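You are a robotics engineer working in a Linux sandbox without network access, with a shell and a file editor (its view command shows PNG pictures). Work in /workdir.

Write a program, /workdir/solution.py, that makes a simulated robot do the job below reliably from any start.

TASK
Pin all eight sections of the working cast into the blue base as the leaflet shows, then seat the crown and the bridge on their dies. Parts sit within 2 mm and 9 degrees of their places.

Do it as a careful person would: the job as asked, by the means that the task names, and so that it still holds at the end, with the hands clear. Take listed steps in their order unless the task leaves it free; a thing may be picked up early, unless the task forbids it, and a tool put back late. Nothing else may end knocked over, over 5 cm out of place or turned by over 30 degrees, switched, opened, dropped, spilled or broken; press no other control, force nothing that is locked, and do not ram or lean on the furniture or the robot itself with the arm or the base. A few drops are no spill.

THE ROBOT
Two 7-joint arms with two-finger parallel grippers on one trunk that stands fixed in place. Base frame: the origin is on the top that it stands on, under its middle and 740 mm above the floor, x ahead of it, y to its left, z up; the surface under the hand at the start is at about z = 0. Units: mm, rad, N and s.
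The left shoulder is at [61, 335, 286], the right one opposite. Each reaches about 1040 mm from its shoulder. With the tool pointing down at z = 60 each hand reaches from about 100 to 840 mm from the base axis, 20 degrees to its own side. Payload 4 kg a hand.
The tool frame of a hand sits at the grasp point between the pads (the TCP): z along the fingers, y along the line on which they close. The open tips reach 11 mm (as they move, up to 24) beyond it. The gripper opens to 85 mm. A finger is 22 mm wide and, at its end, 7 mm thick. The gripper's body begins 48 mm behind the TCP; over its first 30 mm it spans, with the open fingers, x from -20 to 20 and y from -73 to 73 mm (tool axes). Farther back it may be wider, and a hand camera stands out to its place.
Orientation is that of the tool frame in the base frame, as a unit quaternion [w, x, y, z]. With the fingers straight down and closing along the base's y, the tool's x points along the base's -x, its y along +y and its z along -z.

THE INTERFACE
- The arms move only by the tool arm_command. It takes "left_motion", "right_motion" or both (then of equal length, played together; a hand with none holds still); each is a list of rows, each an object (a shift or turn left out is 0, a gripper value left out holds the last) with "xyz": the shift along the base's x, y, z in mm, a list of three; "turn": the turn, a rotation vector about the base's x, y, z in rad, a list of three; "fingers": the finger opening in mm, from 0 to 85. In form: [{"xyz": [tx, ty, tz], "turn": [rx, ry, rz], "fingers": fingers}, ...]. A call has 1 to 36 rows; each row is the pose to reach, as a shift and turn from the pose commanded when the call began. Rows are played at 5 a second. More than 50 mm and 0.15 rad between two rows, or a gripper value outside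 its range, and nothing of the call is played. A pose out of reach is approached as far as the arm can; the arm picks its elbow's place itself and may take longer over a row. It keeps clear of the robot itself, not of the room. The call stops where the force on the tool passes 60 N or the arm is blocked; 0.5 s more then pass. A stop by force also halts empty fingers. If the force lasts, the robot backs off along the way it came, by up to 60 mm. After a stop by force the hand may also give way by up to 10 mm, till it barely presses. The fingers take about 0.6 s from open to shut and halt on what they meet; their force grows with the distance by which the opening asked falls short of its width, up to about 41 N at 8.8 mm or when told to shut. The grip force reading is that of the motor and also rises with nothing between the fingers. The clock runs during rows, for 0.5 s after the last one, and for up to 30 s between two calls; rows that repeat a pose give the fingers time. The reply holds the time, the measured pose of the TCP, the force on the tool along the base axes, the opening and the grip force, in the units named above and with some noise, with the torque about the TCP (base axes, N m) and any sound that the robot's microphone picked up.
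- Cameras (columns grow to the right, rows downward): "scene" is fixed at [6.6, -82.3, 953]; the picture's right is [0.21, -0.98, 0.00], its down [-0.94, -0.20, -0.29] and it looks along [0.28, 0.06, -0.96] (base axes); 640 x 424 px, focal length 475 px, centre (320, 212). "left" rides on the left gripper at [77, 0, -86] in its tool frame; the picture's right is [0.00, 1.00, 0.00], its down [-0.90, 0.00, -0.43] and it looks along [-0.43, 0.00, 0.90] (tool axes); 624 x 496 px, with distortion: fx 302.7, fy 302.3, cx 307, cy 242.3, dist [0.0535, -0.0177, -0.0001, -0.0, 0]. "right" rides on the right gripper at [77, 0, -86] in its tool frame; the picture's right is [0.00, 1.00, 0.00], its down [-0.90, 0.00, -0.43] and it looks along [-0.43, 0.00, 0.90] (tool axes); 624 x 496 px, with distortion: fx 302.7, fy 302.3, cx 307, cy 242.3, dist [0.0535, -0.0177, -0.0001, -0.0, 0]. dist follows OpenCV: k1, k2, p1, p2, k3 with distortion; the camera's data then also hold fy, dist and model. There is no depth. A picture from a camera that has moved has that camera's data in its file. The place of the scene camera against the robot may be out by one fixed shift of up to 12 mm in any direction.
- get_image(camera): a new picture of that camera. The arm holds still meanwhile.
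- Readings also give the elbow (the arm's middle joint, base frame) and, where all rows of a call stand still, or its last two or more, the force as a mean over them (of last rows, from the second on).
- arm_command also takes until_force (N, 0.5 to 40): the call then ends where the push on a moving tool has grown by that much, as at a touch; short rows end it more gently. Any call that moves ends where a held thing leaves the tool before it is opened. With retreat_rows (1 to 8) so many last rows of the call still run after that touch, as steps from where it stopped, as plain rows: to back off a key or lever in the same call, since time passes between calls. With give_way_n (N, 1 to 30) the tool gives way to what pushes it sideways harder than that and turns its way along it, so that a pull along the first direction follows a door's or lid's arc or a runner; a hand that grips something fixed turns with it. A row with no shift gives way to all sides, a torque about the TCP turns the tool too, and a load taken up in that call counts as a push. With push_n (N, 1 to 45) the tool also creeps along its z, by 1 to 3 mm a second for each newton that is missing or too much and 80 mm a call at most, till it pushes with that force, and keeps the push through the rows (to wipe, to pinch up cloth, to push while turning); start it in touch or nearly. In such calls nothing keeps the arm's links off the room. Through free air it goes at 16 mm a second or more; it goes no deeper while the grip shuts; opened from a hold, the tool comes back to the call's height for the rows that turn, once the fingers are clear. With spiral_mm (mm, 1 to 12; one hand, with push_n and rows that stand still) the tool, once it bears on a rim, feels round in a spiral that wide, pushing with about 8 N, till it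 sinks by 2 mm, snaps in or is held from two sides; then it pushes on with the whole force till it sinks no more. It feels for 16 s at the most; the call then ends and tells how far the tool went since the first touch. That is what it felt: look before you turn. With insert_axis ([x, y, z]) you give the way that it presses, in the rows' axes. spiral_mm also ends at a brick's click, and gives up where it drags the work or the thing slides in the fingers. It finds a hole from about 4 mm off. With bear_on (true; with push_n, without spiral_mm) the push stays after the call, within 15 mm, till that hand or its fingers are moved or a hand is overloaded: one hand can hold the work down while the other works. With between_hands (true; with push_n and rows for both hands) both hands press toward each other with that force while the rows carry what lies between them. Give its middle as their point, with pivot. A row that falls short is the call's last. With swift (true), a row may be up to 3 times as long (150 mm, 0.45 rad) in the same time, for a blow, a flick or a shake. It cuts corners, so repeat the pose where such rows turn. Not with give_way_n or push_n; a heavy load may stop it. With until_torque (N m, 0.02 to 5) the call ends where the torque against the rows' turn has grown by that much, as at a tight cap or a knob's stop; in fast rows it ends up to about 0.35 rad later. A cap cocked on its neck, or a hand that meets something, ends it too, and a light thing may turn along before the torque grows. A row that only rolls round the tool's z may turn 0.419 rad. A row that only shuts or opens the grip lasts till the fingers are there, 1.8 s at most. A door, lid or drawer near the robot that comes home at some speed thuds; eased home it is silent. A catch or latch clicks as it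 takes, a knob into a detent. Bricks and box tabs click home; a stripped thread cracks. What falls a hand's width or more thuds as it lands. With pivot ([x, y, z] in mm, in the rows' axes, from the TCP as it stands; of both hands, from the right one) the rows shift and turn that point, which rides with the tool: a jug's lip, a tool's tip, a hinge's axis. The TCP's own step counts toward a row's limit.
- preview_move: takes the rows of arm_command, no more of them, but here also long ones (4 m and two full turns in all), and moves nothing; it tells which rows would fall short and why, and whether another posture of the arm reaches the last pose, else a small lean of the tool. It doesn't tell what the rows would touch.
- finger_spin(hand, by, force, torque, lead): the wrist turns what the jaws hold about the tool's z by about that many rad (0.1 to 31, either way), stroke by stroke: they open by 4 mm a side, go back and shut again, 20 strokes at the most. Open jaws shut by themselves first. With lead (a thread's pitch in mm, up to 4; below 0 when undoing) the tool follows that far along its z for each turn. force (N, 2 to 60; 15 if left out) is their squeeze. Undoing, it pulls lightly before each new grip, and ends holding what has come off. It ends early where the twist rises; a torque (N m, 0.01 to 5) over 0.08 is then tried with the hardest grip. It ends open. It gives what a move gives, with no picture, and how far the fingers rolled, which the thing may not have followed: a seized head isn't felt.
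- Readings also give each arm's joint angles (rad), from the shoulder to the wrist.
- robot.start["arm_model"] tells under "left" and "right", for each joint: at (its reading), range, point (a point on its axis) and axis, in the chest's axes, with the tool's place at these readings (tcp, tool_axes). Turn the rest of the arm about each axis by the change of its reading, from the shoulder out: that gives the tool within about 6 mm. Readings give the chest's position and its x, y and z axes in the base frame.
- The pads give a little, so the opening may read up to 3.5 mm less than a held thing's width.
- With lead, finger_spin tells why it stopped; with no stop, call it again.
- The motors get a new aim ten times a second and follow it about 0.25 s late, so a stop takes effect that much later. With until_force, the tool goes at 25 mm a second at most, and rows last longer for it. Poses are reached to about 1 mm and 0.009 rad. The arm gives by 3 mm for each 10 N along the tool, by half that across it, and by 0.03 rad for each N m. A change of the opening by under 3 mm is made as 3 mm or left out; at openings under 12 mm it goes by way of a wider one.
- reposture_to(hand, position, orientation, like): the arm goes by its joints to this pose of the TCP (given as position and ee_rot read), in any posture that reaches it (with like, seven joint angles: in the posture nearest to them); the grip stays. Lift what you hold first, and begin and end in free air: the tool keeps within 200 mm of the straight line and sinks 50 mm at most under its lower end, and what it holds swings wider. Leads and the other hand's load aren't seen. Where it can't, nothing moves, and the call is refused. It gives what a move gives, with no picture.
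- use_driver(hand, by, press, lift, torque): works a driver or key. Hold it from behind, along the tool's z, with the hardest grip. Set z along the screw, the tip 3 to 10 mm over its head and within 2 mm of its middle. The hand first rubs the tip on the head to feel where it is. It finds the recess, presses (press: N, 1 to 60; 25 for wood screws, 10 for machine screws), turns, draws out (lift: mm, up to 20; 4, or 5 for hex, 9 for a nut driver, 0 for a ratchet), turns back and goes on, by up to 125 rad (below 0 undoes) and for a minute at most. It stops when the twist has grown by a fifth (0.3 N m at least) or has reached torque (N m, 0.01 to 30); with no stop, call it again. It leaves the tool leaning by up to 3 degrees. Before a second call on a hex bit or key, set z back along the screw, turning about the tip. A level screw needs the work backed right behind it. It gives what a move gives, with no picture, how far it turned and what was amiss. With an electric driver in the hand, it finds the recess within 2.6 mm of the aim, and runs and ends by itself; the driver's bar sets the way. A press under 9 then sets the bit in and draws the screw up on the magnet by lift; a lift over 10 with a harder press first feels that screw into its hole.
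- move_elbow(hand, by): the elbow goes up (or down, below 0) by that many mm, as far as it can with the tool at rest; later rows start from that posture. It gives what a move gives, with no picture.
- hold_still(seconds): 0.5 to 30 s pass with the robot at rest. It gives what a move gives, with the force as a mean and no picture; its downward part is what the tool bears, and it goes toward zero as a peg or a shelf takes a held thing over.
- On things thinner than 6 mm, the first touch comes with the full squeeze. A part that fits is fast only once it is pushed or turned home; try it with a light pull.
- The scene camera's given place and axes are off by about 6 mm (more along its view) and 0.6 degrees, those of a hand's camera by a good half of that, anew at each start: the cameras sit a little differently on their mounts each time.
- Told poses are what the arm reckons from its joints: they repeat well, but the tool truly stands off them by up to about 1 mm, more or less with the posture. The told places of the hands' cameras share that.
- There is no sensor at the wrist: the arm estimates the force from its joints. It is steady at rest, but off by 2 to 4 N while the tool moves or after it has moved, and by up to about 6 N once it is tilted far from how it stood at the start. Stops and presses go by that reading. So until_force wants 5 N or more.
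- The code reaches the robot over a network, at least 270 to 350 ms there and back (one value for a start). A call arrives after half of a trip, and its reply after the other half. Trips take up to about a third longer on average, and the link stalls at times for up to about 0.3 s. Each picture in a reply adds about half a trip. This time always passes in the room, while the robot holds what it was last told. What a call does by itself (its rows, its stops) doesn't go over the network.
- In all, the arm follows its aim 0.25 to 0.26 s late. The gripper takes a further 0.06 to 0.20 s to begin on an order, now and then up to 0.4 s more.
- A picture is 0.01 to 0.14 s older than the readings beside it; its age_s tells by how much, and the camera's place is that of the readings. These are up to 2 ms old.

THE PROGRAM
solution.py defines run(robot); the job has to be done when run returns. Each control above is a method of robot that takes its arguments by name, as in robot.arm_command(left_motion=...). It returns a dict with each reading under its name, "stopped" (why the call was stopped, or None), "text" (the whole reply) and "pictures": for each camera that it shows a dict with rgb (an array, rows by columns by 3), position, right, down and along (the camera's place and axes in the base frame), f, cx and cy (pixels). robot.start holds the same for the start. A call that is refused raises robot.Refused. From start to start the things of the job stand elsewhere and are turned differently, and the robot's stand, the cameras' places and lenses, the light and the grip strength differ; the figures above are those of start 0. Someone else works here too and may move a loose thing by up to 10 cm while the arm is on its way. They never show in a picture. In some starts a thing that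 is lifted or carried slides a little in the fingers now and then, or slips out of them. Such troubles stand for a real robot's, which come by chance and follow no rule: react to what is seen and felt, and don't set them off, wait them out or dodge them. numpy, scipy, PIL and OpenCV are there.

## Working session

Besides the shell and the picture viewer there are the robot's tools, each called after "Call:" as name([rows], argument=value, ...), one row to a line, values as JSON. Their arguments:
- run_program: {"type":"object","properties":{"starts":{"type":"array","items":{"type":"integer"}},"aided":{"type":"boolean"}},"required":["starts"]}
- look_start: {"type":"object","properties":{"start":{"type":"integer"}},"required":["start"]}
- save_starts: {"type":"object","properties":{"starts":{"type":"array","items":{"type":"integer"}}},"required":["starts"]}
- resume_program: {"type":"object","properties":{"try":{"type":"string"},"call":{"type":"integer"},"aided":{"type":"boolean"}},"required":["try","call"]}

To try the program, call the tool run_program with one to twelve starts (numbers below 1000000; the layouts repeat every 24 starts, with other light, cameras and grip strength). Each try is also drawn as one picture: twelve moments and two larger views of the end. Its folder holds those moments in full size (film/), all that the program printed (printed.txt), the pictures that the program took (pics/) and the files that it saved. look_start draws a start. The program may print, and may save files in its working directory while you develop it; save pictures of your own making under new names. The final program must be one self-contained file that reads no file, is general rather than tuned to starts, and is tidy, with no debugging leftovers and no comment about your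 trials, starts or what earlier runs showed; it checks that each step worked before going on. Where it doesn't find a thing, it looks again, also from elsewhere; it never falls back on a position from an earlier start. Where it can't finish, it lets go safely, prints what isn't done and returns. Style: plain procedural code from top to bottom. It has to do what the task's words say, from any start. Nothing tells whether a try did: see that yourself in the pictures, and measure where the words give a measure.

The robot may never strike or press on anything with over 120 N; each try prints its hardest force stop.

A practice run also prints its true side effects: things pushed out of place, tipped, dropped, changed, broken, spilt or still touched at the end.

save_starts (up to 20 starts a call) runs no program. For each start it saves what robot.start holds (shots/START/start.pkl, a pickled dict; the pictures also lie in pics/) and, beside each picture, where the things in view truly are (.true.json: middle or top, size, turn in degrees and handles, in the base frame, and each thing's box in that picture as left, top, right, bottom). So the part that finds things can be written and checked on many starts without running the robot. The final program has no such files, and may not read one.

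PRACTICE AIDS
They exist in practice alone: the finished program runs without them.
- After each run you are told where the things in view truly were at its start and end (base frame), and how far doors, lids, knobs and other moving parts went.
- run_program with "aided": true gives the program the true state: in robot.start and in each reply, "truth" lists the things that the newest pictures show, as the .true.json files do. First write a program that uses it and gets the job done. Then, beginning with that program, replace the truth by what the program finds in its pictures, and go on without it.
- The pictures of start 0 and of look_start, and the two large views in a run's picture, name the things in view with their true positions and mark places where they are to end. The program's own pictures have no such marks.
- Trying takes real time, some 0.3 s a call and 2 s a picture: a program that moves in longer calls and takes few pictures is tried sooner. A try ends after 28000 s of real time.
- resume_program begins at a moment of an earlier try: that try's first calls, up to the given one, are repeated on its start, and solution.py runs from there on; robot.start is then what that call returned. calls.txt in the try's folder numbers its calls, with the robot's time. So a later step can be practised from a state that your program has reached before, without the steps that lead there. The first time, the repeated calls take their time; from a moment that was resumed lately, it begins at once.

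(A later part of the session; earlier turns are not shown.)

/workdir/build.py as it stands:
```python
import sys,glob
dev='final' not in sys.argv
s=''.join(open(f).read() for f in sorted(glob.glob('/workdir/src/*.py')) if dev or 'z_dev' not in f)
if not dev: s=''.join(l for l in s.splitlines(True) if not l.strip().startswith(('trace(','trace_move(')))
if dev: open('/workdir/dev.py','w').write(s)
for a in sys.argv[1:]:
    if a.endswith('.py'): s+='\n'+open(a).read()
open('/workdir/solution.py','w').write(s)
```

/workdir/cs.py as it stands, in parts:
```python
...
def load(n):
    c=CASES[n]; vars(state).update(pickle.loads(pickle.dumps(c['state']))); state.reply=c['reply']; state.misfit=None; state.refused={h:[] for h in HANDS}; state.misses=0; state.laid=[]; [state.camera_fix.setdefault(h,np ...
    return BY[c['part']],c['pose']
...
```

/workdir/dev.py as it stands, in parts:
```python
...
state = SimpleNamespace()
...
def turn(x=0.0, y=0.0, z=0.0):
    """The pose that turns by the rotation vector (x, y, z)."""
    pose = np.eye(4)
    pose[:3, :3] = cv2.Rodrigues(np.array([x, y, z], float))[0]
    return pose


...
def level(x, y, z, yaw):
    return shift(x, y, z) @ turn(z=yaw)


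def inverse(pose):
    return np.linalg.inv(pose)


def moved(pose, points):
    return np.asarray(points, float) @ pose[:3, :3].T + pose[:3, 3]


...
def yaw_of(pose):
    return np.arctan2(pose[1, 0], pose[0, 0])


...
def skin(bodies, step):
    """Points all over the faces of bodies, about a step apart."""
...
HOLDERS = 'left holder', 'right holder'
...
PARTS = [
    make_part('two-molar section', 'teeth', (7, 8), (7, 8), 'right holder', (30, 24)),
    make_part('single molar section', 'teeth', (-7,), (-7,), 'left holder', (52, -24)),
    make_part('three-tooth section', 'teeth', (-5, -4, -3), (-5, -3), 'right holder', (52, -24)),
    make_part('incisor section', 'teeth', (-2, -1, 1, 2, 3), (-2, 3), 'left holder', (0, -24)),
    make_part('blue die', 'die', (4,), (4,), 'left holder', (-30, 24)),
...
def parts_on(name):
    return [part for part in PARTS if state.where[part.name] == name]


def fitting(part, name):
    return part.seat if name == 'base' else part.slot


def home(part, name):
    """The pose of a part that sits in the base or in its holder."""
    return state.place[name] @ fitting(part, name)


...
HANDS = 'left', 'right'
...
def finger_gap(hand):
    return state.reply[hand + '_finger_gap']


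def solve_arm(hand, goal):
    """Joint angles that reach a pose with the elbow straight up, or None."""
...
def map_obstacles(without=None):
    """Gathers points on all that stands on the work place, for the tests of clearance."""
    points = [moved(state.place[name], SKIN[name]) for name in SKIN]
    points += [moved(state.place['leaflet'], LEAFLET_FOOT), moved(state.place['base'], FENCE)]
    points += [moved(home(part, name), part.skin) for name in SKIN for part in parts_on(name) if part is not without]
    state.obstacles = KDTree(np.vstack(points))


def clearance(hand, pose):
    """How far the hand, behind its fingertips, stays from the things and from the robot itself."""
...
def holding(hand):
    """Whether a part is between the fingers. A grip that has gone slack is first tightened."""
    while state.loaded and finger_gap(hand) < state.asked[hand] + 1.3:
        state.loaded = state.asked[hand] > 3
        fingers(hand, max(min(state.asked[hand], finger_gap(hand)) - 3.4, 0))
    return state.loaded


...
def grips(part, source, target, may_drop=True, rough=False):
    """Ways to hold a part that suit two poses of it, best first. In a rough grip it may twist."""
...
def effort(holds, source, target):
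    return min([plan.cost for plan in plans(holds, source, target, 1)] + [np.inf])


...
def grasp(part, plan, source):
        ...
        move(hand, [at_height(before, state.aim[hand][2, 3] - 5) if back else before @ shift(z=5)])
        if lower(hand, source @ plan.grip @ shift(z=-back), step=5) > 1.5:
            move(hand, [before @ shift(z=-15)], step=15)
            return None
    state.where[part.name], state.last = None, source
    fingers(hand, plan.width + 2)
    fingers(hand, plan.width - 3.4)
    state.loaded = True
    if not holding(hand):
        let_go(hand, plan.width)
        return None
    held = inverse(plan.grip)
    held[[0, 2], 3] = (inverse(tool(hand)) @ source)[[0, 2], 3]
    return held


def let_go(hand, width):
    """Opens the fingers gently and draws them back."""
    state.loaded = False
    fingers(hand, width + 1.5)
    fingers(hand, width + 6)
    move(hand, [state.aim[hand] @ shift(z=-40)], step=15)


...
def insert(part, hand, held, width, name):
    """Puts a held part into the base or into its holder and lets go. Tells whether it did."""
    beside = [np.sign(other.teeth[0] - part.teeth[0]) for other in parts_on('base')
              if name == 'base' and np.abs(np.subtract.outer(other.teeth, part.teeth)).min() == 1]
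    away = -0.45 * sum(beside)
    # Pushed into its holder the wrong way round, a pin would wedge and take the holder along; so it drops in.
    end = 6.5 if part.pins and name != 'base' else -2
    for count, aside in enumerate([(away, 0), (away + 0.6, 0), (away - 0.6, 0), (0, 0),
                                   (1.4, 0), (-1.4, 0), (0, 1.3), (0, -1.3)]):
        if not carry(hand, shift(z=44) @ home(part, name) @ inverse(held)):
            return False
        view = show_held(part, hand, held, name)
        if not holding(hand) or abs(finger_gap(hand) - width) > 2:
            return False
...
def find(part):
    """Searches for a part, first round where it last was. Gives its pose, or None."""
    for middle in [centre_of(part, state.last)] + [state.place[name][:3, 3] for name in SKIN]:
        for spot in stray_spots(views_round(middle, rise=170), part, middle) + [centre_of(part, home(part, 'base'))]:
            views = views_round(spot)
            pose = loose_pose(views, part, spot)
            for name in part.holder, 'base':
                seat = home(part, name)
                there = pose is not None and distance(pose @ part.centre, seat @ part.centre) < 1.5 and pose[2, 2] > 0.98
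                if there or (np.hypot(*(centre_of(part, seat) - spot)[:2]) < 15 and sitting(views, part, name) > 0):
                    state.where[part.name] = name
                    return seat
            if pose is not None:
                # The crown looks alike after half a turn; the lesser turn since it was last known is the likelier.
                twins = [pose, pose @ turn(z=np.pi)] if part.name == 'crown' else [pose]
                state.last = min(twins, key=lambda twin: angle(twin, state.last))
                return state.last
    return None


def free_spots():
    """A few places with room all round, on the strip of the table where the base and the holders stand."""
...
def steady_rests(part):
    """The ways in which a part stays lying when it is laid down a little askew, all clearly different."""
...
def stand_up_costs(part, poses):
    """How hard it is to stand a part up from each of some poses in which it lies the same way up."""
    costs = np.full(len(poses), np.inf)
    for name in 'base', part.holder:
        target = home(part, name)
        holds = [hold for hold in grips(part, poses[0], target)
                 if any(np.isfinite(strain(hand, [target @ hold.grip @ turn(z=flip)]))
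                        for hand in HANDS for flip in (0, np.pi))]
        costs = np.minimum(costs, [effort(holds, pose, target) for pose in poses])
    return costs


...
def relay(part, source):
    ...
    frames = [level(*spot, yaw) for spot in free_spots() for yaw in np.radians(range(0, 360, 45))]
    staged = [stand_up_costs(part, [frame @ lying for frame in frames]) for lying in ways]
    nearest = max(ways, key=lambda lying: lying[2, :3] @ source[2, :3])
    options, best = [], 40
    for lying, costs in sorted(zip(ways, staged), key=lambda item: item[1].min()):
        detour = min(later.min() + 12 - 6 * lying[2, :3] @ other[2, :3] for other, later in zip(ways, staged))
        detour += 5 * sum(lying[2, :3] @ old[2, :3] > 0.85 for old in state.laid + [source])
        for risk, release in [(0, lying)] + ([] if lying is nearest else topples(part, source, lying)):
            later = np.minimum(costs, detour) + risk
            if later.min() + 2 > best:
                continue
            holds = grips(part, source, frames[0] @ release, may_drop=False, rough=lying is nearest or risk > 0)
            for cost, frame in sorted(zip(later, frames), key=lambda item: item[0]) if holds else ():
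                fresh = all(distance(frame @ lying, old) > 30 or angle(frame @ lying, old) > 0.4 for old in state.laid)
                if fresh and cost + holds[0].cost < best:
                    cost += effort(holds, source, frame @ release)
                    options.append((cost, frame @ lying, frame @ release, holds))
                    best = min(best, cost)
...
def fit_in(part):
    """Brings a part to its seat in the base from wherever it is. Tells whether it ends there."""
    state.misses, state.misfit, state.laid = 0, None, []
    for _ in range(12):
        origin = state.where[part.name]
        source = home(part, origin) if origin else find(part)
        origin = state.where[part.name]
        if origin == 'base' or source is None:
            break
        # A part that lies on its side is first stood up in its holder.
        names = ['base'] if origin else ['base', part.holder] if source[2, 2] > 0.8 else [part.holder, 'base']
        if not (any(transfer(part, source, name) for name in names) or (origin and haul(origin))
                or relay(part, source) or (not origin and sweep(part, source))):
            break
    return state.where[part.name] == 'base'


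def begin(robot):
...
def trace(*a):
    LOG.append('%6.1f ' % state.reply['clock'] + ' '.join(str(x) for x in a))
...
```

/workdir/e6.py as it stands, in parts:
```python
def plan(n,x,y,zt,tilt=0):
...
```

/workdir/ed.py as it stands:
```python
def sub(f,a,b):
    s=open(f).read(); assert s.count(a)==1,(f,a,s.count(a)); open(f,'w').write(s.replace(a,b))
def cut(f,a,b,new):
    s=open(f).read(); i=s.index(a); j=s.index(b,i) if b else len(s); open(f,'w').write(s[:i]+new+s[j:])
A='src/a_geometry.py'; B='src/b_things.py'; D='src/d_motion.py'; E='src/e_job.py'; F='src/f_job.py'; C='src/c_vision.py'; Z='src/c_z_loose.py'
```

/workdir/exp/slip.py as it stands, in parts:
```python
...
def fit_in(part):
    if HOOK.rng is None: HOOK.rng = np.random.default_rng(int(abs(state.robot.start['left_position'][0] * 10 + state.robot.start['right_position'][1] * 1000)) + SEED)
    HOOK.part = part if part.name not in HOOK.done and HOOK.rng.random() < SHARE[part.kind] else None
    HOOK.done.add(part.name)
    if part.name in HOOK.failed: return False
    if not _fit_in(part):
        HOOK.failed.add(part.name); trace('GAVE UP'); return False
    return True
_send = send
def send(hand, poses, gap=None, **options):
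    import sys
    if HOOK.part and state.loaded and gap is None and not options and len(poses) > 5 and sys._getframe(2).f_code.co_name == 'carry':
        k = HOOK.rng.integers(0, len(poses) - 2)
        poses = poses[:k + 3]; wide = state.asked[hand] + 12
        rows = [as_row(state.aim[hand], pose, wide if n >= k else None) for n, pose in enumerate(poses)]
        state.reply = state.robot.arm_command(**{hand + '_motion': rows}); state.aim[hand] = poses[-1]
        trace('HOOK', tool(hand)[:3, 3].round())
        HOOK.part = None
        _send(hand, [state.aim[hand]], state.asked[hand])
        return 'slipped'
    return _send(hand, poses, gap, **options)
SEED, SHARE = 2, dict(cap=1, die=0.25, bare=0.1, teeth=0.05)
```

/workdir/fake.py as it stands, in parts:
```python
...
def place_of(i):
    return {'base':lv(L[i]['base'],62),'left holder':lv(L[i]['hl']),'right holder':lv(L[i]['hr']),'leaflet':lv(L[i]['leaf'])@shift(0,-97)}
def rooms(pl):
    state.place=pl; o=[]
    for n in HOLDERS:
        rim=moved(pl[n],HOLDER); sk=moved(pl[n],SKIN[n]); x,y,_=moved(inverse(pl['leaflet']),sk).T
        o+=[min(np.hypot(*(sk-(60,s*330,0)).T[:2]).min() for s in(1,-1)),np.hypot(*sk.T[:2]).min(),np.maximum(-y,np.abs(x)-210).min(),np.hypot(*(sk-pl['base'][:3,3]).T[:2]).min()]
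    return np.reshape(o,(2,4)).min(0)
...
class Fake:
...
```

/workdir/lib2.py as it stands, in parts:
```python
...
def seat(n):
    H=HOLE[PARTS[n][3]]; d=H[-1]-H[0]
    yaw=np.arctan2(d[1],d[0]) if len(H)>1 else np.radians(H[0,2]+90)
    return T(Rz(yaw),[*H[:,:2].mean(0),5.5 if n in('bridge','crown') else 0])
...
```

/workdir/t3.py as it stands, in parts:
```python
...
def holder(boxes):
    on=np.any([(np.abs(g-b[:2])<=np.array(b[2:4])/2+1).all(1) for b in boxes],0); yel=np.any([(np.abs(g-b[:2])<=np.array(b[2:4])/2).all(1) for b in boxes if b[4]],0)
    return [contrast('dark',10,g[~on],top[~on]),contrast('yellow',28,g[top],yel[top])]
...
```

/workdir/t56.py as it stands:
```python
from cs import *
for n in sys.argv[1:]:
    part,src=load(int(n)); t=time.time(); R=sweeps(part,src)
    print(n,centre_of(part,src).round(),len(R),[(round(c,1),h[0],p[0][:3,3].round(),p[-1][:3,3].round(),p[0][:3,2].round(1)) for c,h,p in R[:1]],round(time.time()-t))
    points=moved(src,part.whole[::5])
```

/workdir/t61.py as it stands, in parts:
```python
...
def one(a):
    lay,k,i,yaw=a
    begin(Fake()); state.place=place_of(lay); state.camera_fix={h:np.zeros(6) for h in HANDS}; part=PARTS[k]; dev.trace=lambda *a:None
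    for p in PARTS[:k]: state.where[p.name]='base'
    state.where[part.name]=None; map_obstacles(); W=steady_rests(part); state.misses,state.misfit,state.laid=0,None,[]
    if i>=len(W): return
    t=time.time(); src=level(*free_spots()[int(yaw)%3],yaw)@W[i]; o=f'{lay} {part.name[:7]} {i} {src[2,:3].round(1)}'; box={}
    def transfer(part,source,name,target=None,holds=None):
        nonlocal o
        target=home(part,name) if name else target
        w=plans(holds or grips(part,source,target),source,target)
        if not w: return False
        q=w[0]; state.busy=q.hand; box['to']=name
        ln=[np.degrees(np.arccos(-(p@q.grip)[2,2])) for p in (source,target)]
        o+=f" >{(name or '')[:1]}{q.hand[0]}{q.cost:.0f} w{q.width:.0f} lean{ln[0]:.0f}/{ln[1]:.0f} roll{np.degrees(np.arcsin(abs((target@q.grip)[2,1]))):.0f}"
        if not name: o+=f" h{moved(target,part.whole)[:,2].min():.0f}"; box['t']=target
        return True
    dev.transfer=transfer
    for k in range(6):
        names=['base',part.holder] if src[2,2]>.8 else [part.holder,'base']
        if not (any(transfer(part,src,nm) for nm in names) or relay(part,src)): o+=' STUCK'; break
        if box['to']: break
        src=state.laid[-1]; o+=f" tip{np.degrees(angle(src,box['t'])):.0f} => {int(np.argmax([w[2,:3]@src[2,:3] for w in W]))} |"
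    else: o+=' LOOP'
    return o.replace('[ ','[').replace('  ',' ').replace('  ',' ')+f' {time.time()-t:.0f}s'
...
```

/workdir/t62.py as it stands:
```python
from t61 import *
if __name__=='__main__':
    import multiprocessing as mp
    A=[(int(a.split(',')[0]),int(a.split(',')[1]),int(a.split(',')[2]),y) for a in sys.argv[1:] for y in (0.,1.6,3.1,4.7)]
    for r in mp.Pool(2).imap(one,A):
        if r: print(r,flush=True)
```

```bash
cd /workdir && python - <<'E'
from ed import *
sub(F,"""    if not holding(hand):
        let_go(hand, plan.width)
        return None
    held = inverse(plan.grip)
""","""    held = inverse(plan.grip)
    if holding(hand) and part.name == 'crown' and not origin and abs(held[1, 2]) < 0.5:
        # It is nearly square, and the fingers tell its two widths apart better than pictures do.
        if abs(finger_gap(hand) + 0.15 - np.ptp(part.skin[:, int(abs(held[1, 0]) > 0.7)])) < 0.3:
            state.last, state.loaded = source @ turn(z=np.pi / 2), False
            trace('QUARTER')
    if not holding(hand):
        let_go(hand, plan.width)
        return None
""")
sub(F,"""                # The crown looks alike after half a turn; the lesser turn since it was last known is the likelier.
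                twins = [pose, pose @ turn(z=np.pi)] if part.name == 'crown' else [pose]
""","""                # The crown looks alike after each quarter turn; the least turn since it was last known is the likeliest.
                twins = [pose @ turn(z=quarter * np.pi / 2) for quarter in range(4 if part.name == 'crown' else 1)]
""")
sub(F,"""    beside = [np.sign(other.teeth[0] - part.teeth[0]) for other in parts_on('base')
              if name == 'base' and np.abs(np.subtract.outer(other.teeth, part.teeth)).min() == 1]
    away = -0.45 * sum(beside)
""","""    away = -0.45 * sum(np.sign(other.teeth[0] - part.teeth[0]) for other in neighbours(part)) * (name == 'base')
""")
sub(B,"""def fitting(part, name):""","""def neighbours(part):
    \"\"\"The seated parts right beside a part's seat.\"\"\"
    return [other for other in parts_on('base') if np.abs(np.subtract.outer(other.teeth, part.teeth)).min() == 1]


def fitting(part, name):""")
sub(F,"""        costs = np.minimum(costs, [effort(holds, pose, target) for pose in poses])
    return costs
""","""        extra = 0 if name == 'base' or neighbours(part) else 4
        costs = np.minimum(costs, [effort(holds, pose, target) + extra for pose in poses])
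    return costs
""")
sub(F,"""        # A part that lies on its side is first stood up in its holder.
        names = ['base'] if origin else ['base', part.holder] if source[2, 2] > 0.8 else [part.holder, 'base']
""","""        # A part that lies on its side and has to go between others is first stood up in its holder.
        # The rest go there only if they must, as a pin that is in the wrong way round may jam in it.
        names = ['base'] if origin or not (neighbours(part) or state.laid) else ['base', part.holder]
        if neighbours(part) and source[2, 2] < 0.8:
            names.reverse()
""")
sub(F,"for _ in range(12):\n        origin","for _ in range(15):\n        origin")
sub(F,"""            later = np.minimum(costs, detour) + risk
""","""            # A cap that is laid on its side is apt to roll over.
            later = np.minimum(costs, detour) + risk + 8 * (part.kind == 'cap' and abs(lying[2, 2]) < 0.8)
""")
E
python build.py; python t50.py cap | tr ';' '\n' | grep -e '!!' -e none -e Error -e '^[0-9]* [0-9]*$' | tr '\n' ';'; python mkcases.py 032 | grep -e start83 -e start85 -e start80 | head -40 | cut -c1-100
```

```text
 030/55#117c 76/0,90,0.49!!; 030/55#124c 118/0,-160,0.45!!; 030/63#95c 77/0,-97,0.44!!; 032/82#164c 59/131,177,0.74!!; 032/85#83c 51/131,-175,0.6!!; 032/85#89c 0/133,-2,0.68!!; 032/85#95c 0/119,-6,0.76!!; 032/85#101c 0/131,-177,0.8!!; 032/85#107c 57/131,1,0.65!!; 032/85#123c 55/131,-44,0.42!!; 032/86#79c 0/90,2,0.7!!; 032/86#119c 0/180,-172,0.3!!; 032/88#149c 0/180,90,0.83!!; 032/88#206b 103/90,0,0.59!!;104 14;115 032_start80 toothless section [ 254.  -186.6   69.4] [ 0.02  0.95 -0.31] 46
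116 032_start80 green die [171.2 -48.9  24.8] [0.04 1.   0.01] 54
117 032_start80 green die [333.4 237.1   5.4] [-1.   -0.07 -0.01] 62
118 032_start80 red die [ 310.7 -271.8    6.8] [ 0.01  0.94 -0.34] 190
119 032_start80 red die [332.8 235.4   6.9] [0.01 1.   0.  ] 198
120 032_start80 red die [342.4 220.3   7.2] [0.01 1.   0.  ] 206
121 032_start80 red die [337.3 216.9   5.6] [-1.   -0.09  0.01] 214
140 032_start83 two-molar section [ 291.5 -228.5   11.2] [-1.   -0.01  0.01] 21
141 032_start83 two-molar section [ 417.7 -376.9   11.5] [ 1.   -0.03 -0.02] 29
142 032_start83 two-molar section [ 302.9 -390.1   31.5] [ 0.   -0.08  1.  ] 43
143 032_start83 two-molar section [ 283.  -186.8   79.5] [ 0.01 -0.02  1.  ] 57
144 032_start83 crown [ 215.1 -123.8    3.3] [-0.    0.01 -1.  ] 112
145 032_start83 bridge [ 363.8 -340.7    3.4] [-0.01  0.    1.  ] 120
153 032_start85 green die [240.5  12.9  26.3] [-0.01  0.03  1.  ] 54
154 032_start85 crown [ 310.  -201.1    5.3] [ 0.99  0.02 -0.11] 77
155 032_start85 crown [ 299.1 -226.5    5.5] [0. 0. 1.] 83
156 032_start85 crown [ 290.5 -240.4    3.6] [-0. -0.  1.] 89
157 032_start85 crown [ 310.3 -222.1    3.6] [ 0.02  0.84 -0.54] 107
158 032_start85 crown [ 249.6 -171.    88.5] [ 0.3  -0.17 -0.94] 123
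159 032_start85 crown [327.8 240.8   3.3] [-0. -0. -1.] 147
160 032_start85 crown [333.8 241.4   5.8] [ 0.02 -1.   -0.09] 155
161 032_start85 bridge [ 250.1 -276.6    4.2] [-0.04  0.01 -1.  ] 179
162 032_start85 bridge [ 240.7 -288.4    4.1] [-0.01  0.01 -1.  ] 187
163 032_start85 bridge [237.7 170.9   4.1] [-0.02  0.   -1.  ] 195
164 032_start85 bridge [237.5 181.1   4. ] [-0.05 -0.02 -1.  ] 203
165 032_start85 bridge [ 149.1 -160.9    5.3] [0.06 0.99 0.13] 214
166 032_start85 bridge [333.7 103.    3.5] [-0.  0.  1.] 222
```

```bash
cd /workdir && cat cs.py && python t56.py 144 115 154 2>&1 | cut -c1-220
```

```text
from off import *
import sys,time
CASES=pickle.load(open('cases.pkl','rb'))
def load(n):
    c=CASES[n]; vars(state).update(pickle.loads(pickle.dumps(c['state']))); state.reply=c['reply']; state.misfit=None; state.refused={h:[] for h in HANDS}; state.misses=0; state.laid=[]; [state.camera_fix.setdefault(h,np.zeros(6)) for h in HANDS]; state.limits=getattr(state,'limits',None) or {h:np.array(state.model[h]['range']) for h in HANDS}
    return BY[c['part']],c['pose']
def pic(n,half=40,k=3):
    c=CASES[n]; S=shots0(c['run']); v=view_of(S[c['pic']-1]); part,pose=load(n); q=project(v,centre_of(part,pose))
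    pts,_=outline(v,pose,part.bodies+part.pins,step=3)
    return overlay(v,[(moved(pose,pts),(255,0,0))],(q[0]-half,q[0]+half,q[1]-half,q[1]+half),k,f"{n} {part.name[:9]}")
if __name__=='__main__':
    tile([pic(int(n),75,2) for n in sys.argv[1:]],5)
144 [ 215. -124.    3.] 0 [] 0
115 [ 254. -187.   70.] 0 [] 0
154 [ 310. -201.    5.] 25 [(np.float64(0.2), 'l', array([ 322., -184.,   27.]), array([ 322., -224.,   27.]), array([-0.1,  0. , -1. ]))] 1
```

```bash
cd /workdir && cat > t64.py <<'E'
from cs import *
for n in sys.argv[1:]:
    part,src=load(int(n)); map_obstacles(); points=moved(src,part.whole[::5]); c=points.mean(0)
    print(n,c.round(),'base',state.place['base'][:2,3].round(),[(k[0],state.place[k][:2,3].round(),round(np.degrees(yaw_of(state.place[k])))) for k in HOLDERS])
    o=[]
    for d in range(0,360,15):
        way=np.array([np.cos(np.radians(d)),np.sin(np.radians(d)),0]); rooms=np.array([state.obstacles.query(points+a*way)[0] for a in range(0,41,5)]); rub=(rooms<1.2).mean(1)
        o.append(f'{d}:{rub[0]:.2f}/{rub.max():.2f}/{rooms[-1].min():.0f}')
    print(' '.join(o))
E
python t64.py 144
```

```text
144 [ 215. -124.    3.] base [ 249. -174.] [('l', array([122., -92.]), -11), ('r', array([ 270., -405.]), -10)]
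0:0.01/0.31/0 15:0.01/0.12/2 30:0.01/0.01/12 45:0.01/0.01/20 60:0.01/0.01/27 75:0.01/0.01/23 90:0.01/0.01/13 105:0.01/0.01/3 120:0.01/0.22/0 135:0.01/0.25/0 150:0.01/0.27/0 165:0.01/0.29/0 180:0.01/0.27/0 195:0.01/0.27/0 210:0.01/0.19/0 225:0.01/0.12/3 240:0.01/0.24/0 255:0.01/0.35/0 270:0.01/0.33/0 285:0.01/0.27/0 300:0.01/0.30/0 315:0.01/0.27/0 330:0.01/0.35/0 345:0.01/0.36/0
```

```bash
cd /workdir && python - <<'E'
s=open('exp/slip.py').read()
s=s.replace("SHARE[part.kind]","SHARE.get(part.name, SHARE[part.kind])")
s=s.replace("trace('GAVE UP'); return False","trace('GAVE UP')\n        if part.kind != 'cap': raise RuntimeError('gave up')\n        return False")
s=s.replace("k = HOOK.rng.integers(0, len(poses) - 2)","k = HOOK.rng.integers(0, len(poses) - 3)")
s=s[:s.index("SEED, SHARE =")]+"SEED, SHARE = 3, {'crown': 0.8, 'cap': 0.1, 'die': 0.25, 'bare': 0.3, 'teeth': 0.4}\n"
open('exp/slip.py','w').write(s)
E
python build.py exp/slip.py && python -c "import ast;ast.parse(open('solution.py').read())" && timeout 500 python t62.py 5,1,0 5,0,0 5,8,3 | cut -c1-200; python build.py exp/slip.py
```

```text
5 single 0 [1. -0. 0.] >r2 w15 lean2/2 roll0 h0 tip0 => 0 | >ll6 w15 lean58/32 roll0 52s
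5 single 0 [1. -0. 0.] >r2 w15 lean2/2 roll0 h0 tip0 => 0 | >ll6 w15 lean58/32 roll0 41s
5 single 0 [1. -0. 0.] >r3 w15 lean2/2 roll0 h0 tip0 => 0 | >ll6 w15 lean58/32 roll0 58s
5 single 0 [1. -0. 0.] >r2 w15 lean2/2 roll0 h0 tip0 => 0 | >ll6 w15 lean58/32 roll0 45s
5 two-mol 0 [-0. 1. -0.1] >br6 w23 lean34/64 roll0 0s
5 two-mol 0 [-0. 1. -0.1] >br7 w23 lean42/56 roll0 0s
5 two-mol 0 [-0. 1. -0.1] >br6 w23 lean34/64 roll0 0s
5 two-mol 0 [-0. 1. -0.1] >rl6 w23 lean50/48 roll0 0s
5 crown 3 [1. 0. 0.3] >ll5 w12 lean32/40 roll0 0s
5 crown 3 [1. 0. 0.3] >r4 w12 lean32/3 roll1 h0 tip37 => 1 | >br2 w12 lean0/0 roll0 34s
5 crown 3 [1. 0. 0.3] >r4 w12 lean32/3 roll1 h0 tip37 => 1 | >br2 w12 lean0/0 roll0 37s
5 crown 3 [1. 0. 0.3] >ll5 w12 lean40/32 roll0 0s
```

```bash
cd /workdir && python - <<'E'
from ed import *
sub(F,"extra = 0 if name == 'base' or neighbours(part) else 4","extra = 0 if name == 'base' or neighbours(part) else 8")
sub('t61.py',"names=['base',part.holder] if src[2,2]>.8 else [part.holder,'base']","""names=['base'] if not (neighbours(part) or state.laid) else ['base',part.holder]
        if neighbours(part) and src[2,2]<.8: names.reverse()""")
E
python build.py; timeout 560 python t62.py 5,1,0 11,1,0 5,1,1 11,1,1 | cut -c1-200; python build.py exp/slip.py
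```

```text
5 single 0 [1. -0. 0.] >r2 w15 lean2/2 roll0 h0 tip0 => 0 | >ll6 w15 lean58/32 roll0 49s
5 single 0 [1. -0. 0.] >r2 w15 lean2/2 roll0 h0 tip0 => 0 | >ll6 w15 lean58/32 roll0 43s
5 single 0 [1. -0. 0.] >r3 w15 lean2/2 roll0 h0 tip0 => 0 | >ll6 w15 lean58/32 roll0 51s
5 single 0 [1. -0. 0.] >r2 w15 lean2/2 roll0 h0 tip0 => 0 | >ll6 w15 lean58/32 roll0 40s
11 single 0 [1. -0. 0.] >l8 w33 lean32/34 roll8 h6 tip25 => 3 | >br6 w11 lean50/48 roll0 28s
11 single 0 [1. -0. 0.] >r9 w33 lean32/35 roll5 h0 tip23 => 2 | >br5 w11 lean42/56 roll0 32s
11 single 0 [1. -0. 0.] >r9 w33 lean32/33 roll4 h0 tip25 => 3 | >br5 w11 lean50/48 roll0 45s
11 single 0 [1. -0. 0.] >r9 w33 lean32/33 roll5 h0 tip25 => 3 | >br5 w11 lean42/56 roll0 39s
5 single 1 [-1. -0. 0.] >r2 w15 lean2/2 roll1 h0 tip0 => 1 | >lr5 w15 lean58/32 roll0 64s
5 single 1 [-1. -0. 0.] >r2 w15 lean2/2 roll1 h0 tip0 => 1 | >ll5 w15 lean58/32 roll0 46s
5 single 1 [-1. -0. 0.] >r2 w15 lean2/2 roll1 h0 tip0 => 1 | >ll5 w15 lean58/32 roll0 63s
5 single 1 [-1. -0. 0.] >r2 w15 lean2/2 roll1 h0 tip0 => 1 | >ll5 w15 lean58/32 roll0 60s
11 single 1 [-1. -0. 0.] >r2 w15 lean2/2 roll1 h0 tip0 => 1 | >lr4 w15 lean50/40 roll0 48s
11 single 1 [-1. -0. 0.] >r2 w15 lean2/2 roll1 h0 tip0 => 1 | >ll5 w15 lean58/32 roll0 25s
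11 single 1 [-1. -0. 0.] >r2 w15 lean2/2 roll1 h0 tip0 => 1 | >ll5 w15 lean58/32 roll0 31s
11 single 1 [-1. -0. 0.] >r2 w15 lean2/2 roll1 h0 tip0 => 1 | >ll5 w15 lean58/32 roll0 49s
```

```bash
cd /workdir && cat > t65.py <<'E'
from fake import *
for lay in 5,11,0:
  for i in 0,1:
    begin(Fake()); state.place=place_of(lay); state.camera_fix={h:np.zeros(6) for h in HANDS}; part=PARTS[1]; dev.trace=lambda *a:None
    state.where[PARTS[0].name]='base'; state.where[part.name]=None; map_obstacles(); W=steady_rests(part); src=level(*free_spots()[0],0)@W[i]; tg=home(part,'base')
    H=grips(part,src,tg); o=[]
    for h in H[:4]:
        g=tg@h.grip; r=[]
        for hand in HANDS:
            for f in 0,np.pi:
                p=g@turn(z=f); j=solve_arm(hand,p); lim=state.limits[hand]
                r.append(f"{clearance(hand,p):.0f}/"+('x' if j is None else f'{np.minimum(j-lim[:,0],lim[:,1]-j).min():.1f}'))
        o.append(f"c{h.cost:.1f} d{h.drop:.0f} z{g[:3,2].round(1)} {' '.join(r)}")
    print(lay,i,len(H),' | '.join(o))
E
python build.py; python t65.py | cut -c1-330
```

```text
5 0 6 c4.0 d3 z[ 0.3  0.3 -0.9] 8/0.7 8/0.8 26/-0.4 19/-0.4 | c4.0 d6 z[ 0.5  0.5 -0.7] -96/0.3 -96/0.3 -87/x -87/x | c4.0 d6 z[ 0.4  0.4 -0.8] -36/0.6 -36/0.7 -6/x -6/x | c4.0 d6 z[ 0.4  0.5 -0.8] -76/0.5 -76/0.5 -50/x -50/x
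5 1 6 c4.1 d3 z[-0.3 -0.3 -0.9] -4/0.8 26/0.8 -4/0.5 26/-0.1 | c4.1 d6 z[-0.4 -0.4 -0.8] -20/0.7 14/0.7 -20/0.6 14/-0.1 | c4.1 d6 z[-0.5 -0.5 -0.7] -60/0.7 -41/0.5 -60/0.6 -41/-0.1 | c4.1 d8 z[-0.4 -0.5 -0.8] -40/0.7 -12/0.7 -40/0.8 -12/-0.1
11 0 6 c4.0 d3 z[ 0.3  0.3 -0.9] 7/0.6 7/0.8 26/-0.4 17/-0.4 | c4.0 d6 z[ 0.5  0.5 -0.7] -92/0.4 -92/0.4 -86/x -86/x | c4.0 d6 z[ 0.4  0.4 -0.8] -36/0.6 -36/0.7 -7/x -7/x | c4.0 d6 z[ 0.4  0.5 -0.8] -76/0.5 -76/0.5 -52/x -52/x
11 1 6 c4.1 d3 z[-0.3 -0.3 -0.9] -9/0.7 26/0.7 -9/0.5 26/-0.1 | c4.1 d6 z[-0.4 -0.4 -0.8] -25/0.7 10/0.7 -25/0.6 10/-0.1 | c4.1 d6 z[-0.5 -0.5 -0.7] -65/0.7 -44/0.5 -65/0.6 -44/-0.1 | c4.1 d8 z[-0.4 -0.5 -0.8] -45/0.7 -13/0.7 -45/0.8 -13/-0.1
0 0 6 c4.0 d3 z[ 0.4  0.  -0.9] 26/0.6 26/0.6 26/0.1 26/0.1 | c4.0 d6 z[ 0.7  0.1 -0.7] 17/0.4 17/0.6 17/0.0 17/0.0 | c4.0 d6 z[ 0.5  0.  -0.8] 23/0.6 23/0.6 23/0.0 23/0.0 | c4.0 d6 z[ 0.6  0.1 -0.8] 21/0.5 21/0.6 21/-0.0 21/0.0
0 1 6 c4.1 d3 z[-0.4 -0.  -0.9] 26/0.9 26/0.6 26/0.7 26/0.3 | c4.1 d6 z[-0.5 -0.  -0.8] 12/0.8 24/0.5 12/0.8 24/0.3 | c4.1 d6 z[-0.7 -0.1 -0.7] -41/0.5 -41/0.4 -41/0.6 -41/0.2 | c4.1 d8 z[-0.6 -0.1 -0.8] -9/0.7 -3/0.5 -9/0.7 -3/0.2
```

```bash
cd /workdir && python build.py exp/slip.py && tail -3 solution.py
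```

```text
        return 'slipped'
    return _send(hand, poses, gap, **options)
SEED, SHARE = 3, {'crown': 0.8, 'cap': 0.1, 'die': 0.25, 'bare': 0.3, 'teeth': 0.4}
```

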